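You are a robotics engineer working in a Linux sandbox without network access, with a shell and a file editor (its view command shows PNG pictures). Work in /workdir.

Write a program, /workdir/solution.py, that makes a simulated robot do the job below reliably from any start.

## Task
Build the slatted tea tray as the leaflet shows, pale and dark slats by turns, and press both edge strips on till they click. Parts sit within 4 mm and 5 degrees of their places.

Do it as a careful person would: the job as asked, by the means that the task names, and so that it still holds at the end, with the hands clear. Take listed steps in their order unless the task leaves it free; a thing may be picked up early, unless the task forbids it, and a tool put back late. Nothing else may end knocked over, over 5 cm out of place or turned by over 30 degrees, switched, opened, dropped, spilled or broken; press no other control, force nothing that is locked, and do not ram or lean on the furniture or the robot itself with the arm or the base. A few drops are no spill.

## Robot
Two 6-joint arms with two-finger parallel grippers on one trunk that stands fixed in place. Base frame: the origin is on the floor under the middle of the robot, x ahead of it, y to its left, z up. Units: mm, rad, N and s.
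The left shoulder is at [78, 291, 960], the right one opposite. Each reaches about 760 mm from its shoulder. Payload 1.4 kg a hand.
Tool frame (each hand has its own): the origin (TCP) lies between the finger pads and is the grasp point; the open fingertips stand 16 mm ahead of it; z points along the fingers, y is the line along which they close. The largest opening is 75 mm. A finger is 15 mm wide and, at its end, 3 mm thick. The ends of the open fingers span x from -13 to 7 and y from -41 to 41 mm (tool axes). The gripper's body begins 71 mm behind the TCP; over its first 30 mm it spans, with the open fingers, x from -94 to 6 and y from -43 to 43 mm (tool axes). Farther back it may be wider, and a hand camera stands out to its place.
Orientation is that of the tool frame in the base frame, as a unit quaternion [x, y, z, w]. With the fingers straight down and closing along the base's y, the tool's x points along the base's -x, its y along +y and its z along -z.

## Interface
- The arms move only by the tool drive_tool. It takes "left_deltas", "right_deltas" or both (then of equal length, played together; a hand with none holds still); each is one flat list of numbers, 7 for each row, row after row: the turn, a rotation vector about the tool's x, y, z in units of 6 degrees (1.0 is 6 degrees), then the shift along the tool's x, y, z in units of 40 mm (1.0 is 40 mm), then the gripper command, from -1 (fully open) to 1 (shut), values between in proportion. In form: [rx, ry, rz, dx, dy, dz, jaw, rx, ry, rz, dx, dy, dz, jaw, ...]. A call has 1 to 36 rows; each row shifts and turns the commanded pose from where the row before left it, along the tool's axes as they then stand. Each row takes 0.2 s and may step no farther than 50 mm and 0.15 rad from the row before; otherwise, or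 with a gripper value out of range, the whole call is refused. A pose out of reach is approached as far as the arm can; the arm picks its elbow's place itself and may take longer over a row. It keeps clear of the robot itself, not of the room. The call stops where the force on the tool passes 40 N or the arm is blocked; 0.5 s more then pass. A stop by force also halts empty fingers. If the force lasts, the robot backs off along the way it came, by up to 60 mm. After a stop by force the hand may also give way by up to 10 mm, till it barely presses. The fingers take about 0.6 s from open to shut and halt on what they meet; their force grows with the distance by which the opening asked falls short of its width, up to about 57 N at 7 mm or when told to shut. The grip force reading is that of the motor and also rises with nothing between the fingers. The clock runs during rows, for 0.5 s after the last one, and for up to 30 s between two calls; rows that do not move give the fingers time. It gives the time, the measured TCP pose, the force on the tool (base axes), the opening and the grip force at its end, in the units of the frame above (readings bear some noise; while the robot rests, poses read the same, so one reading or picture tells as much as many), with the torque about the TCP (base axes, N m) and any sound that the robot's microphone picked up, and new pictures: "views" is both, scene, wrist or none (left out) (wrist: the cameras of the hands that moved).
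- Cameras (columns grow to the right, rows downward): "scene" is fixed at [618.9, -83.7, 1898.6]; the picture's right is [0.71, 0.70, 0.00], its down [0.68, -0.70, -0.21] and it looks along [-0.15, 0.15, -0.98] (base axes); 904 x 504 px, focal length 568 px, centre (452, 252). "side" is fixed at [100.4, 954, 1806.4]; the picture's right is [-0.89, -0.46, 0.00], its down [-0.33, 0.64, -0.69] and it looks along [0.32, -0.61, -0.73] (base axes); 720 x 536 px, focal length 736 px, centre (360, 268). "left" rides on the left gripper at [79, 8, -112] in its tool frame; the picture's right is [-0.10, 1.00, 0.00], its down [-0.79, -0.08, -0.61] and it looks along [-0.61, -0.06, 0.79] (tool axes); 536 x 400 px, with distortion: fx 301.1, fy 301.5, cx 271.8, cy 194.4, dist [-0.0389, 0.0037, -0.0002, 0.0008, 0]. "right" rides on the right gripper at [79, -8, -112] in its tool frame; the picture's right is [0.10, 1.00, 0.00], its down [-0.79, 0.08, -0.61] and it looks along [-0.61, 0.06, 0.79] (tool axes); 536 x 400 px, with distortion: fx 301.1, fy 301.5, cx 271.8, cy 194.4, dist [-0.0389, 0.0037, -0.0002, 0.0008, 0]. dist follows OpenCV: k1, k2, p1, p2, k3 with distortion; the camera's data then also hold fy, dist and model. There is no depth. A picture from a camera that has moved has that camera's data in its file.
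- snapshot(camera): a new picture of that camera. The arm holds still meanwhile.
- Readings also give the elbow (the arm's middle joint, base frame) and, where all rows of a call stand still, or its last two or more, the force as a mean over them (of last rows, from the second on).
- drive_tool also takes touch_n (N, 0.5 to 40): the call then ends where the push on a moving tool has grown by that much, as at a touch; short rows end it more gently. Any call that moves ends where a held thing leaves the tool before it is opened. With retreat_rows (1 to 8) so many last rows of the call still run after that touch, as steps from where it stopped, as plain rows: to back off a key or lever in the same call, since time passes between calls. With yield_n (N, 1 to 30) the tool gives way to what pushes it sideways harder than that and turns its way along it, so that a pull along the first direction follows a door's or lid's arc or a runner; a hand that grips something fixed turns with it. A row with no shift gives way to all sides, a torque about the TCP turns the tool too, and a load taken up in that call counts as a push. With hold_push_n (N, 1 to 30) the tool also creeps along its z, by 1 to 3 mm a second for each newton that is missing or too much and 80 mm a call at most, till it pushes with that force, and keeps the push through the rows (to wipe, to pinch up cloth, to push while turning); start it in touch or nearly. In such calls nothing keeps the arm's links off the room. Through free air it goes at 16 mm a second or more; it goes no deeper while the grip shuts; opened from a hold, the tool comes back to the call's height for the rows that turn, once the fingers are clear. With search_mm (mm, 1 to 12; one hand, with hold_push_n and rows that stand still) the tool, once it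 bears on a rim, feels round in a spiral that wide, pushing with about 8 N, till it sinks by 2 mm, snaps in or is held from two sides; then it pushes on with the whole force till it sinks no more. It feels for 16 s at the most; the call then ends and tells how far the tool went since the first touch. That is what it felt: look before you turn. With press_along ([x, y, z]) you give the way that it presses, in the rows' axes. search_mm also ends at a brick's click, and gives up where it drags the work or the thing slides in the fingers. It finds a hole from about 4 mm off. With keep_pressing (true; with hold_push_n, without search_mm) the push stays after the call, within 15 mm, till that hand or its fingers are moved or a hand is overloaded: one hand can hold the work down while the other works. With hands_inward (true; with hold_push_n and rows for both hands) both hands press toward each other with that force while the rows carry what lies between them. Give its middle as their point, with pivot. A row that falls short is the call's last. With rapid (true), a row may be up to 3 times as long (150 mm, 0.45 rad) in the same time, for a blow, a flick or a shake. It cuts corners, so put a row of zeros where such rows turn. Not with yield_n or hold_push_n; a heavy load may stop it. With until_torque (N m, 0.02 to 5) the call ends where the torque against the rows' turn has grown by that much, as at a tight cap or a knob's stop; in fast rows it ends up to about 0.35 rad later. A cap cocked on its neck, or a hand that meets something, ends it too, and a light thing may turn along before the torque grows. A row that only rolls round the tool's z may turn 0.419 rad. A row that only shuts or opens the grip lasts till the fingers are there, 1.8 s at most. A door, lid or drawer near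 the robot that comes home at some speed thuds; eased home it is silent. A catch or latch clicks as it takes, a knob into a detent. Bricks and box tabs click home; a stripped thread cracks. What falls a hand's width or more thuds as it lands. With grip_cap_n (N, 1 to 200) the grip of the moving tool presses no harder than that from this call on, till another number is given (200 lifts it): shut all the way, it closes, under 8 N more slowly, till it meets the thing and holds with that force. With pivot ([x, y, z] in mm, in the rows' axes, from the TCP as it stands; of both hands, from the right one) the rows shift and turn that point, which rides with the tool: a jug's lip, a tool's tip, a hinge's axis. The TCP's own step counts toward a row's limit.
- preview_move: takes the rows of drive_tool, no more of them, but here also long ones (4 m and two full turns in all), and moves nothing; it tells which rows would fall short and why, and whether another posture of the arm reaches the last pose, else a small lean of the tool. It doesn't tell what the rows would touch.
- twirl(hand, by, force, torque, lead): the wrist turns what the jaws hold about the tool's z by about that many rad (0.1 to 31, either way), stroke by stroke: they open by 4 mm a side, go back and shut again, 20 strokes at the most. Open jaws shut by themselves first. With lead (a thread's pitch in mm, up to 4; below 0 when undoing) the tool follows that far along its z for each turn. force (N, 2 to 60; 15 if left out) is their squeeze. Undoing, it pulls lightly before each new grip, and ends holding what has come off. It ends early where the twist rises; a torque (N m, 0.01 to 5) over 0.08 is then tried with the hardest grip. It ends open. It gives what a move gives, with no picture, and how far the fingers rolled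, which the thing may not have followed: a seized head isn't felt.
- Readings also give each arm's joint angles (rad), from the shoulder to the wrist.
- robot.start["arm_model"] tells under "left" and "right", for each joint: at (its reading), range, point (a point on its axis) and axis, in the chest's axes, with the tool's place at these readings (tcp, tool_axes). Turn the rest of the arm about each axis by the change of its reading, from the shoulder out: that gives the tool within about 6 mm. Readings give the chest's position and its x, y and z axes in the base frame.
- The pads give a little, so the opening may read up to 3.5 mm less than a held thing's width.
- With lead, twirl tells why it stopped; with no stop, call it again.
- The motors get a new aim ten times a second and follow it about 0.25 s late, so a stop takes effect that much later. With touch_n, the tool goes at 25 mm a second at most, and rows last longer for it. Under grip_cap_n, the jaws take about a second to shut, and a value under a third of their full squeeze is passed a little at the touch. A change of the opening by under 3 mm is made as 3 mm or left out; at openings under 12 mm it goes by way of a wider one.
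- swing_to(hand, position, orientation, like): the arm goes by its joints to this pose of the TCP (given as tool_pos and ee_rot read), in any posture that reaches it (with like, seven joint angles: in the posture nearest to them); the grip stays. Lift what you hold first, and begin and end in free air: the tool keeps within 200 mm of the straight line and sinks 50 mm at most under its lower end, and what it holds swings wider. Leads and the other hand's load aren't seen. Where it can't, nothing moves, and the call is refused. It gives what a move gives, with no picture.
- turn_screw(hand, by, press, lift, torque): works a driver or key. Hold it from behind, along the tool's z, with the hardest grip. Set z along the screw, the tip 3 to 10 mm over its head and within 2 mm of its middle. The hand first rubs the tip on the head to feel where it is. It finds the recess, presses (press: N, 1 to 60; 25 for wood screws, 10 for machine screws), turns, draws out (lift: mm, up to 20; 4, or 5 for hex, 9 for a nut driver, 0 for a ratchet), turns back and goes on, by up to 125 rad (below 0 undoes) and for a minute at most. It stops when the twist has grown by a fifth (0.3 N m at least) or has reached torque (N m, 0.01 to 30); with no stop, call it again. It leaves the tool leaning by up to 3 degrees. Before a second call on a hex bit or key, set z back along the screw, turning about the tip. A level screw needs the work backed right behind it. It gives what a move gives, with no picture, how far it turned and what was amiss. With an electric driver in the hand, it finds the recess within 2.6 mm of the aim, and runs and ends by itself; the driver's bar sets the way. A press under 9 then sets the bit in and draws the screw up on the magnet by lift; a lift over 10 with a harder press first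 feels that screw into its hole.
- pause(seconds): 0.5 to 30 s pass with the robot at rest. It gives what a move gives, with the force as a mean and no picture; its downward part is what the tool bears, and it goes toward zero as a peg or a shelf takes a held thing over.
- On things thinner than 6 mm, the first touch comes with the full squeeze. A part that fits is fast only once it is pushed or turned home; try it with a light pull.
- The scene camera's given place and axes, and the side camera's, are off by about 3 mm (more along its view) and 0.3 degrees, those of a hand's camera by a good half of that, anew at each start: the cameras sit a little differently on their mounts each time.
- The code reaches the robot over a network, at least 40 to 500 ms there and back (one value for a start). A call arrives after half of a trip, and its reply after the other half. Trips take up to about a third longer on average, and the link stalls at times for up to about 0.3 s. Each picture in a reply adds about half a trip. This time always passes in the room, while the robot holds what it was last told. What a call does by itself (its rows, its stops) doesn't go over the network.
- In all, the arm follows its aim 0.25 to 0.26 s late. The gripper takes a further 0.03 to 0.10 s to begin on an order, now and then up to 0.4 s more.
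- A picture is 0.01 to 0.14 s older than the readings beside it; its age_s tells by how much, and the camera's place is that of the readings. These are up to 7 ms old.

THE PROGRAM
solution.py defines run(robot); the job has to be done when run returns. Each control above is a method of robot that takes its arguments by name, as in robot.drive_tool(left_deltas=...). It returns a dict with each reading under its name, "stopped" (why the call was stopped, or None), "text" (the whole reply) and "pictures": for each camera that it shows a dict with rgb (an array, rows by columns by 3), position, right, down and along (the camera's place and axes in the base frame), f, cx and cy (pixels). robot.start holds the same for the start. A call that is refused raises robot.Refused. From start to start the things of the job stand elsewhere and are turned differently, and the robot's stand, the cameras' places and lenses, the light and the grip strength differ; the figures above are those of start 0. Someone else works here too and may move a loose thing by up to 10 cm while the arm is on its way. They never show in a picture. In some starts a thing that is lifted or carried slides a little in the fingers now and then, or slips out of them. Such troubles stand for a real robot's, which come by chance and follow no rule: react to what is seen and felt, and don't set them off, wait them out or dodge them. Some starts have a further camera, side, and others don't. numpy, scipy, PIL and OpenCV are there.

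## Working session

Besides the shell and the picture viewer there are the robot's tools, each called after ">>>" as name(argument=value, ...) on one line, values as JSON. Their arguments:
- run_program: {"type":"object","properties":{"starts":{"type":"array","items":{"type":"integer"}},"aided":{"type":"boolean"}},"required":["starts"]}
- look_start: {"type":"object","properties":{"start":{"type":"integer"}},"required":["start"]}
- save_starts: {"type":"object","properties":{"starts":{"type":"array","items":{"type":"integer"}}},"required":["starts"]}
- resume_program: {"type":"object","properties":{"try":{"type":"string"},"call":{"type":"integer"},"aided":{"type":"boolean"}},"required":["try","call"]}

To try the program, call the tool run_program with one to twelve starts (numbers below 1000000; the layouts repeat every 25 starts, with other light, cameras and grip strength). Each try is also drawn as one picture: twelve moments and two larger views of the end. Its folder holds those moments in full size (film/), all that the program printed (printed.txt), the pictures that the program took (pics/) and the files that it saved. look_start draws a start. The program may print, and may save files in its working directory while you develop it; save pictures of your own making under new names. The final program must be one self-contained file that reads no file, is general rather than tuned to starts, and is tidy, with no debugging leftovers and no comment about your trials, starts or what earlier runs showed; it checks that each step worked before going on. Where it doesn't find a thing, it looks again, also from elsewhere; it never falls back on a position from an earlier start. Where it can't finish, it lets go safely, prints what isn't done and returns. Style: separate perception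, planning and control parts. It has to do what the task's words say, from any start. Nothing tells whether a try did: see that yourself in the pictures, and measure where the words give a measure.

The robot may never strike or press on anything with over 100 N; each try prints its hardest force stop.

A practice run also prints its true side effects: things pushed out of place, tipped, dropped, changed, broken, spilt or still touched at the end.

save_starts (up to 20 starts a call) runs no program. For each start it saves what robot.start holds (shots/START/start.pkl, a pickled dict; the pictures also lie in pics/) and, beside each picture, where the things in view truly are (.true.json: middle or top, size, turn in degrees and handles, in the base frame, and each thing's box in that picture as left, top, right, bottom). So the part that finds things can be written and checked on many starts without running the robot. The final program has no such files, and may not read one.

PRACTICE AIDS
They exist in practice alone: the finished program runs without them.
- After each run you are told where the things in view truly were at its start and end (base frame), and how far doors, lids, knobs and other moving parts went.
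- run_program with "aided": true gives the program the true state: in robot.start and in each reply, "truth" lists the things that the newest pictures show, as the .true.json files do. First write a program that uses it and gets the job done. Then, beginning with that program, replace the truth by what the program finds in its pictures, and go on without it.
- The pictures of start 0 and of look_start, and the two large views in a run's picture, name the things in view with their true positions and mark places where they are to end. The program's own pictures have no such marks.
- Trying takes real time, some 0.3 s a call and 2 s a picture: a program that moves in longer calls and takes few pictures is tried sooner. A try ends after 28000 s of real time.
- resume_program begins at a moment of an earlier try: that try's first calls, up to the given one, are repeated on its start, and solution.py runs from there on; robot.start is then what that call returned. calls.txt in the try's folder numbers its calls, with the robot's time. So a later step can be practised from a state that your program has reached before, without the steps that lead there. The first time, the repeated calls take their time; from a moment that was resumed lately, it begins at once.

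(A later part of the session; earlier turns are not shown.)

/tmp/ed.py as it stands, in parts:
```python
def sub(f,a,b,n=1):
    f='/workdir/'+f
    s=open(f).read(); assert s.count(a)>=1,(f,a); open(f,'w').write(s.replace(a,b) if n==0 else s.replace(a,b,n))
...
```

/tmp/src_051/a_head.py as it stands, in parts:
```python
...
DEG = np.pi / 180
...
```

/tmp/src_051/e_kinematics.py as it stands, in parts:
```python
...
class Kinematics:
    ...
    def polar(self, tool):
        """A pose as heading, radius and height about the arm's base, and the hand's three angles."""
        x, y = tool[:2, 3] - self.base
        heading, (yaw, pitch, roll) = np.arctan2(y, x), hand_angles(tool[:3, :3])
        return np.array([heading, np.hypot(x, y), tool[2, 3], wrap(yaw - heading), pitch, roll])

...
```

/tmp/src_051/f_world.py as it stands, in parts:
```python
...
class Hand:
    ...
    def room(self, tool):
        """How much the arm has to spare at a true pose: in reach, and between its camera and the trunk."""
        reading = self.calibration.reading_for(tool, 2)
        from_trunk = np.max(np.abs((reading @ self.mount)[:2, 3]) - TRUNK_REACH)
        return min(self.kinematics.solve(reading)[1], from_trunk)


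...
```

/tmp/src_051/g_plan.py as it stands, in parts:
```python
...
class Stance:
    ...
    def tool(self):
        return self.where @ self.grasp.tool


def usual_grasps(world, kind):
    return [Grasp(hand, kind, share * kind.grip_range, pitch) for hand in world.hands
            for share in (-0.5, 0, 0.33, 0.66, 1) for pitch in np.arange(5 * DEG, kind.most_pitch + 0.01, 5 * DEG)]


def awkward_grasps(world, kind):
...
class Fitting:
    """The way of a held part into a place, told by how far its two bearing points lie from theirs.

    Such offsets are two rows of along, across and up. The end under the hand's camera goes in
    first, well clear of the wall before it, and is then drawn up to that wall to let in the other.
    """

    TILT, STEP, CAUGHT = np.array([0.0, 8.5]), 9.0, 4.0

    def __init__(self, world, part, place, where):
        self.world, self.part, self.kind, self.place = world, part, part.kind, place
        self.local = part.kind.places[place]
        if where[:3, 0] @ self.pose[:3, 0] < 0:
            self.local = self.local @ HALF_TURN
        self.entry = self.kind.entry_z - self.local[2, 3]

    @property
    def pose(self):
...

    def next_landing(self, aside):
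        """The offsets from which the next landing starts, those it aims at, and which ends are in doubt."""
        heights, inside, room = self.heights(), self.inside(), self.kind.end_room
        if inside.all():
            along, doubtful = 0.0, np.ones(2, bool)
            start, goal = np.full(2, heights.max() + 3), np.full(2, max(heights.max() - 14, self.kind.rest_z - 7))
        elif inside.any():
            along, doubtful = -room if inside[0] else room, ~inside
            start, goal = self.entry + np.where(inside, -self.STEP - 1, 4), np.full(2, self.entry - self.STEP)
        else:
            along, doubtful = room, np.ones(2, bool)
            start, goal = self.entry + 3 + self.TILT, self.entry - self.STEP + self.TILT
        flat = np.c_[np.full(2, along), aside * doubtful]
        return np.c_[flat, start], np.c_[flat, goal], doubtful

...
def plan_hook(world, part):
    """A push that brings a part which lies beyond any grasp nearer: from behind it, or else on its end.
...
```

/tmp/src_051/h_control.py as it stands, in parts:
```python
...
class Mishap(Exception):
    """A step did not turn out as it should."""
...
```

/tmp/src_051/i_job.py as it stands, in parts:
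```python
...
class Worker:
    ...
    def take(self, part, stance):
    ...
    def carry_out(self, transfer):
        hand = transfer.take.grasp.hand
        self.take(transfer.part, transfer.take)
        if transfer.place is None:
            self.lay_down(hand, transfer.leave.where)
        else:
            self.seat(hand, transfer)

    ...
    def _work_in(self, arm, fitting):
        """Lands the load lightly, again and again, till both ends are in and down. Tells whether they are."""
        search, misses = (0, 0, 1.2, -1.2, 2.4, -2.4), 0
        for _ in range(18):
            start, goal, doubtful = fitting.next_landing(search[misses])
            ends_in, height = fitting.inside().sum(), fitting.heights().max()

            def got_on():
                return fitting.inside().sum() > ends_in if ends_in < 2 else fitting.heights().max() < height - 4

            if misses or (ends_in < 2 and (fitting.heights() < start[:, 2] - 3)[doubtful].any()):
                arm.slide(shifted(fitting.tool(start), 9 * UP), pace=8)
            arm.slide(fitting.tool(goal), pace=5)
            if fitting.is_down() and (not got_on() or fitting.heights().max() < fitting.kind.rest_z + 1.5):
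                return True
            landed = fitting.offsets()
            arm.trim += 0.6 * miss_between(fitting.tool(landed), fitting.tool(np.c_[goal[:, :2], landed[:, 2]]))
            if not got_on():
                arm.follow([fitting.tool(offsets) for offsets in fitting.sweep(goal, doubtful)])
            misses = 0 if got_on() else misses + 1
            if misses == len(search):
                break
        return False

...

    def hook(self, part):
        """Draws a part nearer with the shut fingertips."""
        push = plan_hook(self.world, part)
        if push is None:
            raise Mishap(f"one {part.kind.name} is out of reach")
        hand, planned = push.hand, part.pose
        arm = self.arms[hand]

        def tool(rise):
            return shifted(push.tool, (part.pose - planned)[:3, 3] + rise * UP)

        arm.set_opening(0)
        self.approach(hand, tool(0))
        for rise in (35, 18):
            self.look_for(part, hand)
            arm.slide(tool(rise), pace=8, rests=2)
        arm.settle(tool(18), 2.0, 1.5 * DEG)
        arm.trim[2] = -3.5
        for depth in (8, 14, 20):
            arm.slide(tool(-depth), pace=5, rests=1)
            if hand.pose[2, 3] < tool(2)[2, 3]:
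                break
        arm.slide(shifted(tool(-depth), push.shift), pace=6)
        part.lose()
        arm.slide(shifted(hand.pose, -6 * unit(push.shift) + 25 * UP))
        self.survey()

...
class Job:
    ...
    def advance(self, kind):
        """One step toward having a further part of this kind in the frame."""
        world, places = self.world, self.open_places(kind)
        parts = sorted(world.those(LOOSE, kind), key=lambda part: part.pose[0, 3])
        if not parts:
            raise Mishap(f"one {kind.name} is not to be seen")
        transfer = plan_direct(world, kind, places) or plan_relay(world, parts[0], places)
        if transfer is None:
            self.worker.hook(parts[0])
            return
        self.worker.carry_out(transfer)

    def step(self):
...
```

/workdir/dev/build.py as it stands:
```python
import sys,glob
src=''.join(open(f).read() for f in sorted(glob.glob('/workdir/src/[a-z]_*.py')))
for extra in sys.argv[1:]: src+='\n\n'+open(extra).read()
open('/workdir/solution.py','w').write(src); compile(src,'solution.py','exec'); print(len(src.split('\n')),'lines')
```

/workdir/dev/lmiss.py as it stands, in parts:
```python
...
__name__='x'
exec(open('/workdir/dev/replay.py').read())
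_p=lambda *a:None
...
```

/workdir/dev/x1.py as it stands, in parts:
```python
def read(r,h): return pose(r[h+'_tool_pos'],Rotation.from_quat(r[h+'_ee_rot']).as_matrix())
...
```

```bash
cd /workdir; cat > dev/stat_take.py <<'EOF'
import glob,re,collections
st=collections.defaultdict(lambda:[0,0,[]])
for d in sorted(glob.glob('/workdir/runs/0[345]*')):
    try: L=open(d+'/trace.txt').read().split('\n')
    except: continue
    cur=None
    for l in L:
        m=re.match(r' *([\d.]+) #(\d+) ( *)(.*)',l)
        if not m: continue
        b=m[4]
        if len(m[3])<=1 and re.match('carry_out|pull_frame|hook|press_strip|recover|survey|look_round',b):
            cur=None
            if b.startswith('carry_out'):
                c=re.search(r' c([\d.]+)/([\d.]+)',b); k=re.match(r'carry_out (\w+ \w+|\w+)',b)[1]
                if c:
                    v=float(c[1]); cur=(k,'<.3' if v<.3 else '<.7' if v<.7 else '<1.1' if v<1.1 else '<1.5' if v<1.5 else '>=1.5')
            elif b.startswith('hook'): cur=('hook',b[5:12])
            if cur: st[cur][0]+=1
        elif b.startswith('MISHAP') and cur:
            st[cur][1]+=1; st[cur][2].append(d[-12:]+':'+b[7:45]); cur=None
for k in sorted(st):
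    n,f,x=st[k]; print(k,n,f, x if k[1] not in('<.3',) else '')
EOF
python3 dev/stat_take.py | cut -c1-700
```

```text
('bearer', '<.3') 128 6 
('bearer', '<.7') 5 0 []
('bearer', '<1.5') 1 0 []
('dark slat', '<.3') 206 3 
('dark slat', '<.7') 10 1 ['/037_start52:right arm: out of reach']
('dark slat', '<1.1') 7 1 ['/033_start48:right arm: out of reach']
('dark slat', '<1.5') 3 1 ['052_start155:right arm: stopped in row 8 (right han']
('dark slat', '>=1.5') 11 3 ['/032_start41:right arm: the dark slat slipped out', '052_start155:the dark slat is not where it was', '052_start155:right arm: stopped in row 1 (right han']
('drip pan', '<.3') 67 3 
('edge strip', '<.3') 338 28 
('edge strip', '<.7') 8 0 []
('edge strip', '<1.5') 1 1 ['s/051_start9:left arm: the edge strip slipped out']
('hook', 'dark sl') 140 11 ['/033_start26:the dark slat is not where it was', '/037_start72:the dark slat is not where it was', '/037_start72:the dark slat is not where it was', '/037_start72:the dark slat is not where it was', '/037_start72:the dark slat is not where it was', '/037_start72:the dark slat is not where it was', '/037_start72:the dark slat is not where it was', '/037_start72:the dark slat is not where it was', '/039_start72:the dark slat is not where it was', '/040_start72:the dark slat is not where it was', '052_start155:right arm: stopped in row 3 (right han']
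('hook', 'edge st') 1 0 []
('pale slat', '<.3') 278 1 
('pale slat', '<.7') 3 0 []
('pale slat', '<1.1') 2 0 []
```

```bash
cd /workdir; cat src/e_kinematics.py | sed -n 1,139p; grep -n "def room" -A12 src/f_world.py; grep -h "carry_out.* c[12]\.[0-9]/" runs/0[345]*/trace.txt | sed -e 's/.*carry_out//' | cut -c1-130
```

```text
# ======================================================================================
# Planning: an arm's kinematics, and how far its hand truly lies from its readings
# ======================================================================================

def angle_about(axis, start, end):
    return np.arctan2(np.linalg.det([axis, start, end]), start @ end - (axis @ start) * (axis @ end))


class Kinematics:
    """A base swing, three parallel joints and a two-joint wrist, from the robot's own arm model."""

    def __init__(self, model, chest):
        used = [k for k, axis in enumerate(model["axis"]) if np.any(axis)]
        self.at, self.limits = np.array(model["at"])[used], np.array(model["range"])[used]
        self.axes, self.points = unit(np.array(model["axis"])[used]), np.array(model["point"])[used] + chest
        tool_axes = Rotation.from_matrix(np.transpose(model["tool_axes"])).as_matrix()
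        self.rest = pose(np.add(model["tcp"], chest), tool_axes)
        self.wrist = self.points[5] + self.axes[5] * ((self.points[4] - self.points[5]) @ self.axes[5])
        self.base = self.points[0, :2]
        self.links = np.diff(self.points[1:4], axis=0)
        self.lengths = np.linalg.norm(self.links, axis=1)
        self.straight_elbow = self.at[2] - angle_about(self.axes[1], *self.links)

    def solve(self, tool):
        """The joint angles for a pose, and the room in mm that the tightest joint has left."""
        base, shoulder, _, wrist_hinge = self.points[:4]
        swing_axis, hinge, _, _, side_axis, roll_axis = self.axes
        move = tool @ inverse(self.rest)
        wrist = transform(move, self.wrist) - base
        swing = angle_about(swing_axis, self.wrist - base, wrist)
        back = rotation(-swing * swing_axis)
        turned = back @ move[:3, :3]
        side = np.arcsin(np.clip(hinge @ turned @ roll_axis, -1, 1)) - np.arcsin(hinge @ roll_axis)
        side *= np.sign(np.linalg.det([hinge, side_axis, roll_axis]))
        sideways = rotation(side * side_axis)
        tilt = angle_about(hinge, sideways @ roll_axis, turned @ roll_axis)
        tilted = rotation(tilt * hinge)
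        roll = angle_about(roll_axis, side_axis, (tilted @ sideways).T @ turned @ side_axis)
        span = base + back @ wrist - tilted @ (self.wrist - wrist_hinge) - shoulder
        cosine = (span @ span - self.lengths @ self.lengths) / (2 * self.lengths.prod())
        bend = np.arccos(np.clip(cosine, -1, 1)) - angle_about(hinge, *self.links)
        lift = angle_about(hinge, self.links[0] + rotation(bend * hinge) @ self.links[1], span)
        joints = wrap(self.at + (swing, lift, bend, tilt - lift - bend, side, roll))
        to_limits = min((joints - self.limits[:, 0]).min(), (self.limits[:, 1] - joints).min())
        return joints, min(self.lengths.sum() - np.linalg.norm(span), 100 * (to_limits - 0.1))

    def frames(self, joints):
        """The joints' axes and points at these angles."""
        move, axes, points = np.eye(4), [], []
        for axis, point, angle in zip(self.axes, self.points, joints - self.at):
            axes.append(move[:3, :3] @ axis)
            points.append(transform(move, point))
            turn = rotation(angle * axis)
            move = move @ pose(point - turn @ point, turn)
        return np.array(axes), np.array(points)

    def polar(self, tool):
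        """A pose as heading, radius and height about the arm's base, and the hand's three angles."""
        x, y = tool[:2, 3] - self.base
        heading, (yaw, pitch, roll) = np.arctan2(y, x), hand_angles(tool[:3, :3])
        return np.array([heading, np.hypot(x, y), tool[2, 3], wrap(yaw - heading), pitch, roll])

    def from_polar(self, heading, radius, z, yaw, pitch=0.0, roll=0.0):
        position = np.r_[self.base + radius * np.array([np.cos(heading), np.sin(heading)]), z]
        return pose(position, hand_axes(heading + yaw, pitch, roll))

    def within_reach(self, tool, room):
        """The pose itself, or the nearest in or out along the radius that leaves this room, or else any."""
        outward = np.r_[unit(tool[:2, 3] - self.base), 0]
        for least, shift in itertools.product((room, 0.5, -8, -15), sorted(np.arange(-200, 100, 2.0), key=abs)):
            if self.solve(shifted(tool, shift * outward))[1] >= least:
                return shifted(tool, shift * outward)
        return None


class Calibration:
    """Learns the true tool pose from the hand camera: a Kalman filter over the arm's faults.

    These are the joints' offsets, scales and play, the seat of the base and of the tool, and a
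    remainder that holds only near the place where it was seen.
    """

    REMAINDER = spread(1.0, 0.25)
    PER_LOOK = spread(0.6, 0.15)

    def __init__(self, kinematics, reading):
        self.kinematics, self.reading = kinematics, reading
        sigma = np.r_[np.repeat((2.5, 0.7), 6) * DEG, np.array([0.15, 0.03, 0.08, 0.05, 0.08, 0.1]) * DEG,
                      spread(10, 1), spread(3, 1.5), self.REMAINDER]
        self.faults, self.covariance = np.zeros(len(sigma)), np.diag(sigma ** 2)
        self.play = np.zeros(6)

    def follow(self, reading):
        """Notes that the arm has moved."""
        turned = self.kinematics.solve(reading)[0] - self.kinematics.solve(self.reading)[0]
        self.play = np.clip(self.play + turned / (0.2 * DEG), -1, 1)
        travel = np.linalg.norm(step_between(self.reading, reading) * np.repeat((1, 200), 3))
        keep = np.ones(len(self.faults))
        keep[-6:] = np.exp(-travel / 300)
        self.faults *= keep
        self.covariance *= np.outer(keep, keep)
        self.covariance[-6:, -6:] += np.diag((1 - keep[-6:] ** 2) * self.REMAINDER ** 2)
        self.reading = reading

    def _effects(self, reading):
        """The step of the tool, in its own axes, for each fault."""
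        joints = self.kinematics.solve(reading)[0]
        axes, points = self.kinematics.frames(joints)
        axes, points = np.vstack([axes, np.eye(3)]), np.vstack([points, np.tile(points[0], (3, 1))])
        back = reading[:3, :3]
        turns = np.c_[np.cross(axes, reading[:3, 3] - points) @ back, axes @ back].T
        return np.c_[turns[:, :6], turns[:, :6] * (joints - (0, 0.7, 1.2, 1.0, 1.57, 0)), turns[:, :6] * self.play,
                     np.r_[back.T, np.zeros((3, 3))], turns[:, 6:], np.eye(6), np.eye(6)]

    def true_pose(self, reading):
        return reading @ step_pose(self._effects(reading) @ self.faults)

    def reading_for(self, true, rounds=3):
        reading = true
        for _ in range(rounds):
            reading = true @ inverse(step_pose(self._effects(reading) @ self.faults))
        return reading

    def move_tool(self, shift):
        self.faults[-12:-9] += shift

    def expect(self, node):
        """Sets the tool's node to what is known before a picture is fitted."""
        self.covariance[-6:, -6:] += np.diag(self.PER_LOOK ** 2)
        effects = self._effects(self.reading)
        node.expect(self.true_pose(self.reading), effects @ self.covariance @ effects.T)

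    def learn(self, node):
        effects = self._effects(self.reading)
        gain = self.covariance @ effects.T @ node.information
        self.faults += gain @ (step_between(self.reading, node.local) - effects @ self.faults)
        self.covariance -= gain @ (np.linalg.inv(node.information) - node.covariance) @ gain.T
122:    def room(self, tool):
123-        """How much the arm has to spare at a true pose: in reach, and between its camera and the trunk."""
124-        reading = self.calibration.reading_for(tool, 2)
125-        from_trunk = np.max(np.abs((reading @ self.mount)[:2, 3]) - TRUNK_REACH)
126-        return min(self.kinematics.solve(reading)[1], from_trunk)
127-
128-
129-class World:
130-    LEAST_POINTS = 14
131-    GOOD_MATCH, FAIR_MATCH = 0.55, 0.45
132-
133-    def __init__(self, start):
134-        self.hands = [Hand(name, start) for name in ("left", "right")]
 dark slat(714.6 -312.7 740.0|43.7) right off58 p47 open42 ->(364.0 -158.0 740.0|-30.0) plNone c1.9/0.0
 dark slat(706.5 -313.1 740.0|45.4) right off58 p47 open42 ->(364.0 -158.0 740.0|-30.0) plNone c1.5/0.0
 dark slat(606.4 -156.8 739.9|-88.5) right off0 p43 open42 ->(400.0 -68.0 740.0|0.0) plNone c2.0/0.0
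 dark slat(673.4 -183.3 740.0|6.3) right off20 p30 open42 ->(428.1 96.7 788.5|0.4) pl1 c1.5/0.0
 dark slat(747.0 -112.4 739.9|32.5) right off58 p47 open42 ->(400.0 -104.0 740.0|-15.0) plNone c1.7/0.0
 bearer(459.0 141.0 740.0|0.3) left off37 p20 open20 ->(461.4 -36.0 775.6|-90.1) pl1 c1.3/0.0
 dark slat(642.9 -161.4 739.9|-39.9) right off58 p32 open42 ->(382.0 -158.0 740.0|-15.0) plNone c2.5/0.0
 dark slat(599.8 -163.1 739.9|-89.1) right off-17 p43 open42 ->(400.0 -86.0 740.0|-15.0) plNone c1.7/0.0
 dark slat(742.5 -121.2 739.9|32.2) right off58 p47 open42 ->(418.0 -104.0 740.0|0.0) plNone c1.2/0.0
 dark slat(603.2 -172.3 739.9|83.1) right off20 p30 open42 ->(426.3 78.9 788.5|0.8) pl1 c1.8/0.0
 dark slat(560.1 -242.6 740.0|-82.9) right off7 p25 open42 ->(425.8 107.9 788.5|-0.3) pl0 c1.0/0.1
 dark slat(722.5 -179.7 739.9|-27.9) right off46 p47 open42 ->(382.0 -158.0 740.0|-30.0) plNone c1.1/0.0
 dark slat(603.0 -173.2 739.9|83.3) right off20 p30 open42 ->(434.4 76.7 788.5|0.4) pl1 c1.9/0.0
 edge strip(389.0 29.6 740.0|-93.4) left off-90 p5 open38 ->(454.0 400.0 740.0|-30.0) plNone c1.3/0.0
 dark slat(600.7 -159.2 739.9|-88.8) right off0 p38 open42 ->(400.0 -68.0 740.0|0.0) plNone c1.5/0.0
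 dark slat(601.0 -158.9 740.0|90.6) right off0 p43 open42 ->(400.0 -68.0 740.0|0.0) plNone c1.3/0.0
 dark slat(602.9 -159.5 740.0|91.2) right off-17 p47 open42 ->(400.0 -86.0 740.0|-15.0) plNone c2.0/0.0
```

```bash
cd /workdir; cat > /tmp/e1.py <<'EOF'
import sys; sys.path.insert(0,'/workdir/dev')
from ed import *
sub('src/g_plan.py','''    TILT, STEP, CAUGHT = np.array([0.0, 8.5]), 9.0, 4.0
''','''    TILT, STEP, CAUGHT = np.array([0.0, 8.5]), 9.0, 4.0
    SEARCH = (0, 0, 1.2, -1.2, 2.4, -2.4)       # across, after so many landings that missed
''')
sub('src/g_plan.py','''    def next_landing(self, aside):
        """The offsets from which the next landing starts, those it aims at, and which ends are in doubt."""
''','''    def next_landing(self, misses):
        """The offsets from which the next landing starts, those it aims at, and which ends are in doubt.

        As the wrist trails a tilt, a second end that keeps missing is aimed ever deeper.
        """
''')
sub('src/g_plan.py','''            start, goal = self.entry + np.where(inside, -self.STEP - 1, 4), np.full(2, self.entry - self.STEP)
''','''            deeper = doubtful * 2 * self.kind.bearing * min(misses, 3) * 0.6 * DEG
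            start, goal = self.entry + np.where(inside, -self.STEP - 1, 4), self.entry - self.STEP - deeper
''')
sub('src/g_plan.py','flat = np.c_[np.full(2, along), aside * doubtful]','flat = np.c_[np.full(2, along), self.SEARCH[misses] * doubtful]')
sub('src/i_job.py','''        search, misses = (0, 0, 1.2, -1.2, 2.4, -2.4), 0
''','''        misses = 0
''')
sub('src/i_job.py','fitting.next_landing(search[misses])','fitting.next_landing(misses)')
sub('src/i_job.py','if misses == len(search):','if misses == len(fitting.SEARCH):')
sub('src/i_job.py','''np.c_[goal[:, :2], landed[:, 2]]))
''','''np.c_[goal[:, :2], landed[:, 2]]))
            arm.trim[:2] = np.clip(arm.trim[:2], -6, 6)
''')
sub('src/g_plan.py','''        return self.where @ self.grasp.tool

''','''        return self.where @ self.grasp.tool

    @property
    def at_full_stretch(self):
        hand = self.grasp.hand
        return hand.room(self.tool) < 13 and hand.kinematics.polar(self.tool)[1] > 500

''')
sub('src/i_job.py','''    def hook(self, part):
        """Draws a part nearer with the shut fingertips."""
        push = plan_hook(self.world, part)
        if push is None:
            raise Mishap(f"one {part.kind.name} is out of reach")
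''','''    def hook(self, part, push):
        """Draws a part nearer with the shut fingertips."""
''')
sub('src/i_job.py','''        if transfer is None:
            self.worker.hook(parts[0])
            return
        self.worker.carry_out(transfer)
''','''        part = transfer.part if transfer else parts[0]
        push = plan_hook(world, part) if transfer is None or transfer.take.at_full_stretch else None
        if push and (transfer is None or push.cost < 3):
            self.worker.hook(part, push)
        elif transfer:
            self.worker.carry_out(transfer)
        else:
            raise Mishap(f"one {kind.name} is out of reach")
''')
EOF
python3 /tmp/e1.py; grep -n "hook\|next_landing\|plan_hook" dev/*.py | grep -v "^dev/stat" | head -20; cat dev/b; grep -n "PEG_Z\|WALL_Z =" src/b_models.py | head
```

```text
dev/dry.py:39:    def hook(p):
dev/dry.py:40:        push=plan_hook(w,p)
dev/dry.py:41:        if push is None: raise Mishap('no hook')
dev/dry.py:42:        log.append('hook:%s%.1f'%(p.kind.name[:6],push.cost)); p.put(LOOSE,shifted(p.pose,push.shift*0.85),lying(1,1))
dev/dry.py:44:    k.carry_out,k.pull_frame,k.hook,k.press_strip=carry,pull,hook,press
dev/summ.py:13:        if len(m[3])<=1 and re.match('carry_out|pull_frame|hook|press_strip|recover|survey|look_round',body):
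dev/trace.py:28:for n in ('survey','look_round','carry_out','pull_frame','hook','press_strip','_work_in','recover','put_down','turn_over','_hand_over'): _trace(Worker,n)
dev/trace.py:80:_ph=plan_hook
dev/trace.py:81:def plan_hook(*a):
dev/wmatch.py:18:def hook(self,views,outlines,before):
dev/wmatch.py:32:World._accept=hook
#!/bin/bash
cd /workdir; python3 dev/build.py dev/state.py dev/trace.py $@; python3 -m pyflakes solution.py 2>/dev/null | grep -v redefin | head
13:FEET_Z, FLOOR_Z, POCKET_Z, WALL_Z, PEG_Z = 3.2, 12.0, 35.5, 60.6, 70.2
35:                     for z, radius in ((WALL_Z, 3.0), (WALL_Z + 6.5, 3.0), (PEG_Z, 1.5))]
106:STRIP = Kind("edge strip", strip_shape(), 2, 30, 60, bearing=PEG_X, entry_z=PEG_Z, end_room=0, rest_z=1.2, leeway=4,
```

```bash
cd /workdir; sed -n 8,30p dev/trace.py; sed -n 78,90p dev/trace.py; sed -i 's/def hook(p):/def hook(p,push):/' dev/dry.py; python3 dev/build.py; python3 dev/lint.py; dev/b
```

```text
    if isinstance(x,Part): return x.kind.name+_d(x.pose)
    if isinstance(x,(Hand,Kind)): return x.name
    if isinstance(x,Transfer): return '%s %s off%.0f p%.0f open%.0f ->%s pl%s c%.1f/%.1f'%(_s(x.part),x.take.grasp.hand.name,x.take.grasp.offset,x.take.grasp.pitch/DEG,x.take.opening,_d(x.leave.where),x.place,x.take.cost,x.leave.cost)
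    if isinstance(x,Push): return 'push %s %s %s by %s c%.1f'%(x.hand.name,x.tool[:3,3],np.array(hand_angles(x.tool[:3,:3]))/DEG,x.shift,x.cost)
    if isinstance(x,np.ndarray) and x.shape==(4,4): return _d(x)
    if isinstance(x,float): return '%.1f'%x
    return str(x) if isinstance(x,(int,bool,np.bool_,str)) else ''
def _trace(cls,name,after=None):
    f=getattr(cls,name)
    def g(self,*a,**k):
        if not after: _p(name,*[_s(x) for x in a])
        _T['depth']+=1
        try: r=f(self,*a,**k)
        except Mishap as e:
            if not hasattr(e,'told'): e.told=1; _p('MISHAP',e)
            raise
        finally: _T['depth']-=1
        if after: after(self,r,*a,**k)
        return r
    setattr(cls,name,g)
for n in ('survey','look_round','carry_out','pull_frame','hook','press_strip','_work_in','recover','put_down','turn_over','_hand_over'): _trace(Worker,n)
def _after_drive(self,r,*a,**k):
    h=self.hand; e=miss_between(self.command,h.reading); line=''
World.look=_look
_trace(World,'seek',lambda self,r,v:_p('SURVEY',*[_s(p) if p.state==LOOSE else p.state for p in self.parts]))
_ph=plan_hook
def plan_hook(*a):
    r=_ph(*a); _p(_s(r)); return r
class _Robot:
    def __init__(s,r): s.r=r; s.start=r.start; s.Refused=r.Refused
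    def __getattr__(s,n):
        def g(**k):
            r=getattr(s.r,n)(**k); _T['calls']+=1; _T['t']=r.get('t',_T['t']); _T['reply']=r if 't' in r and 'left_opening' in r else _T.get('reply'); return r
        return g
_wi=Worker.__init__
def _init(self,robot): _wi(self,robot); _T['w']=self
2455 lines
unused ['_', '__len__', 'run']
undefined []
long []
2594 lines
```

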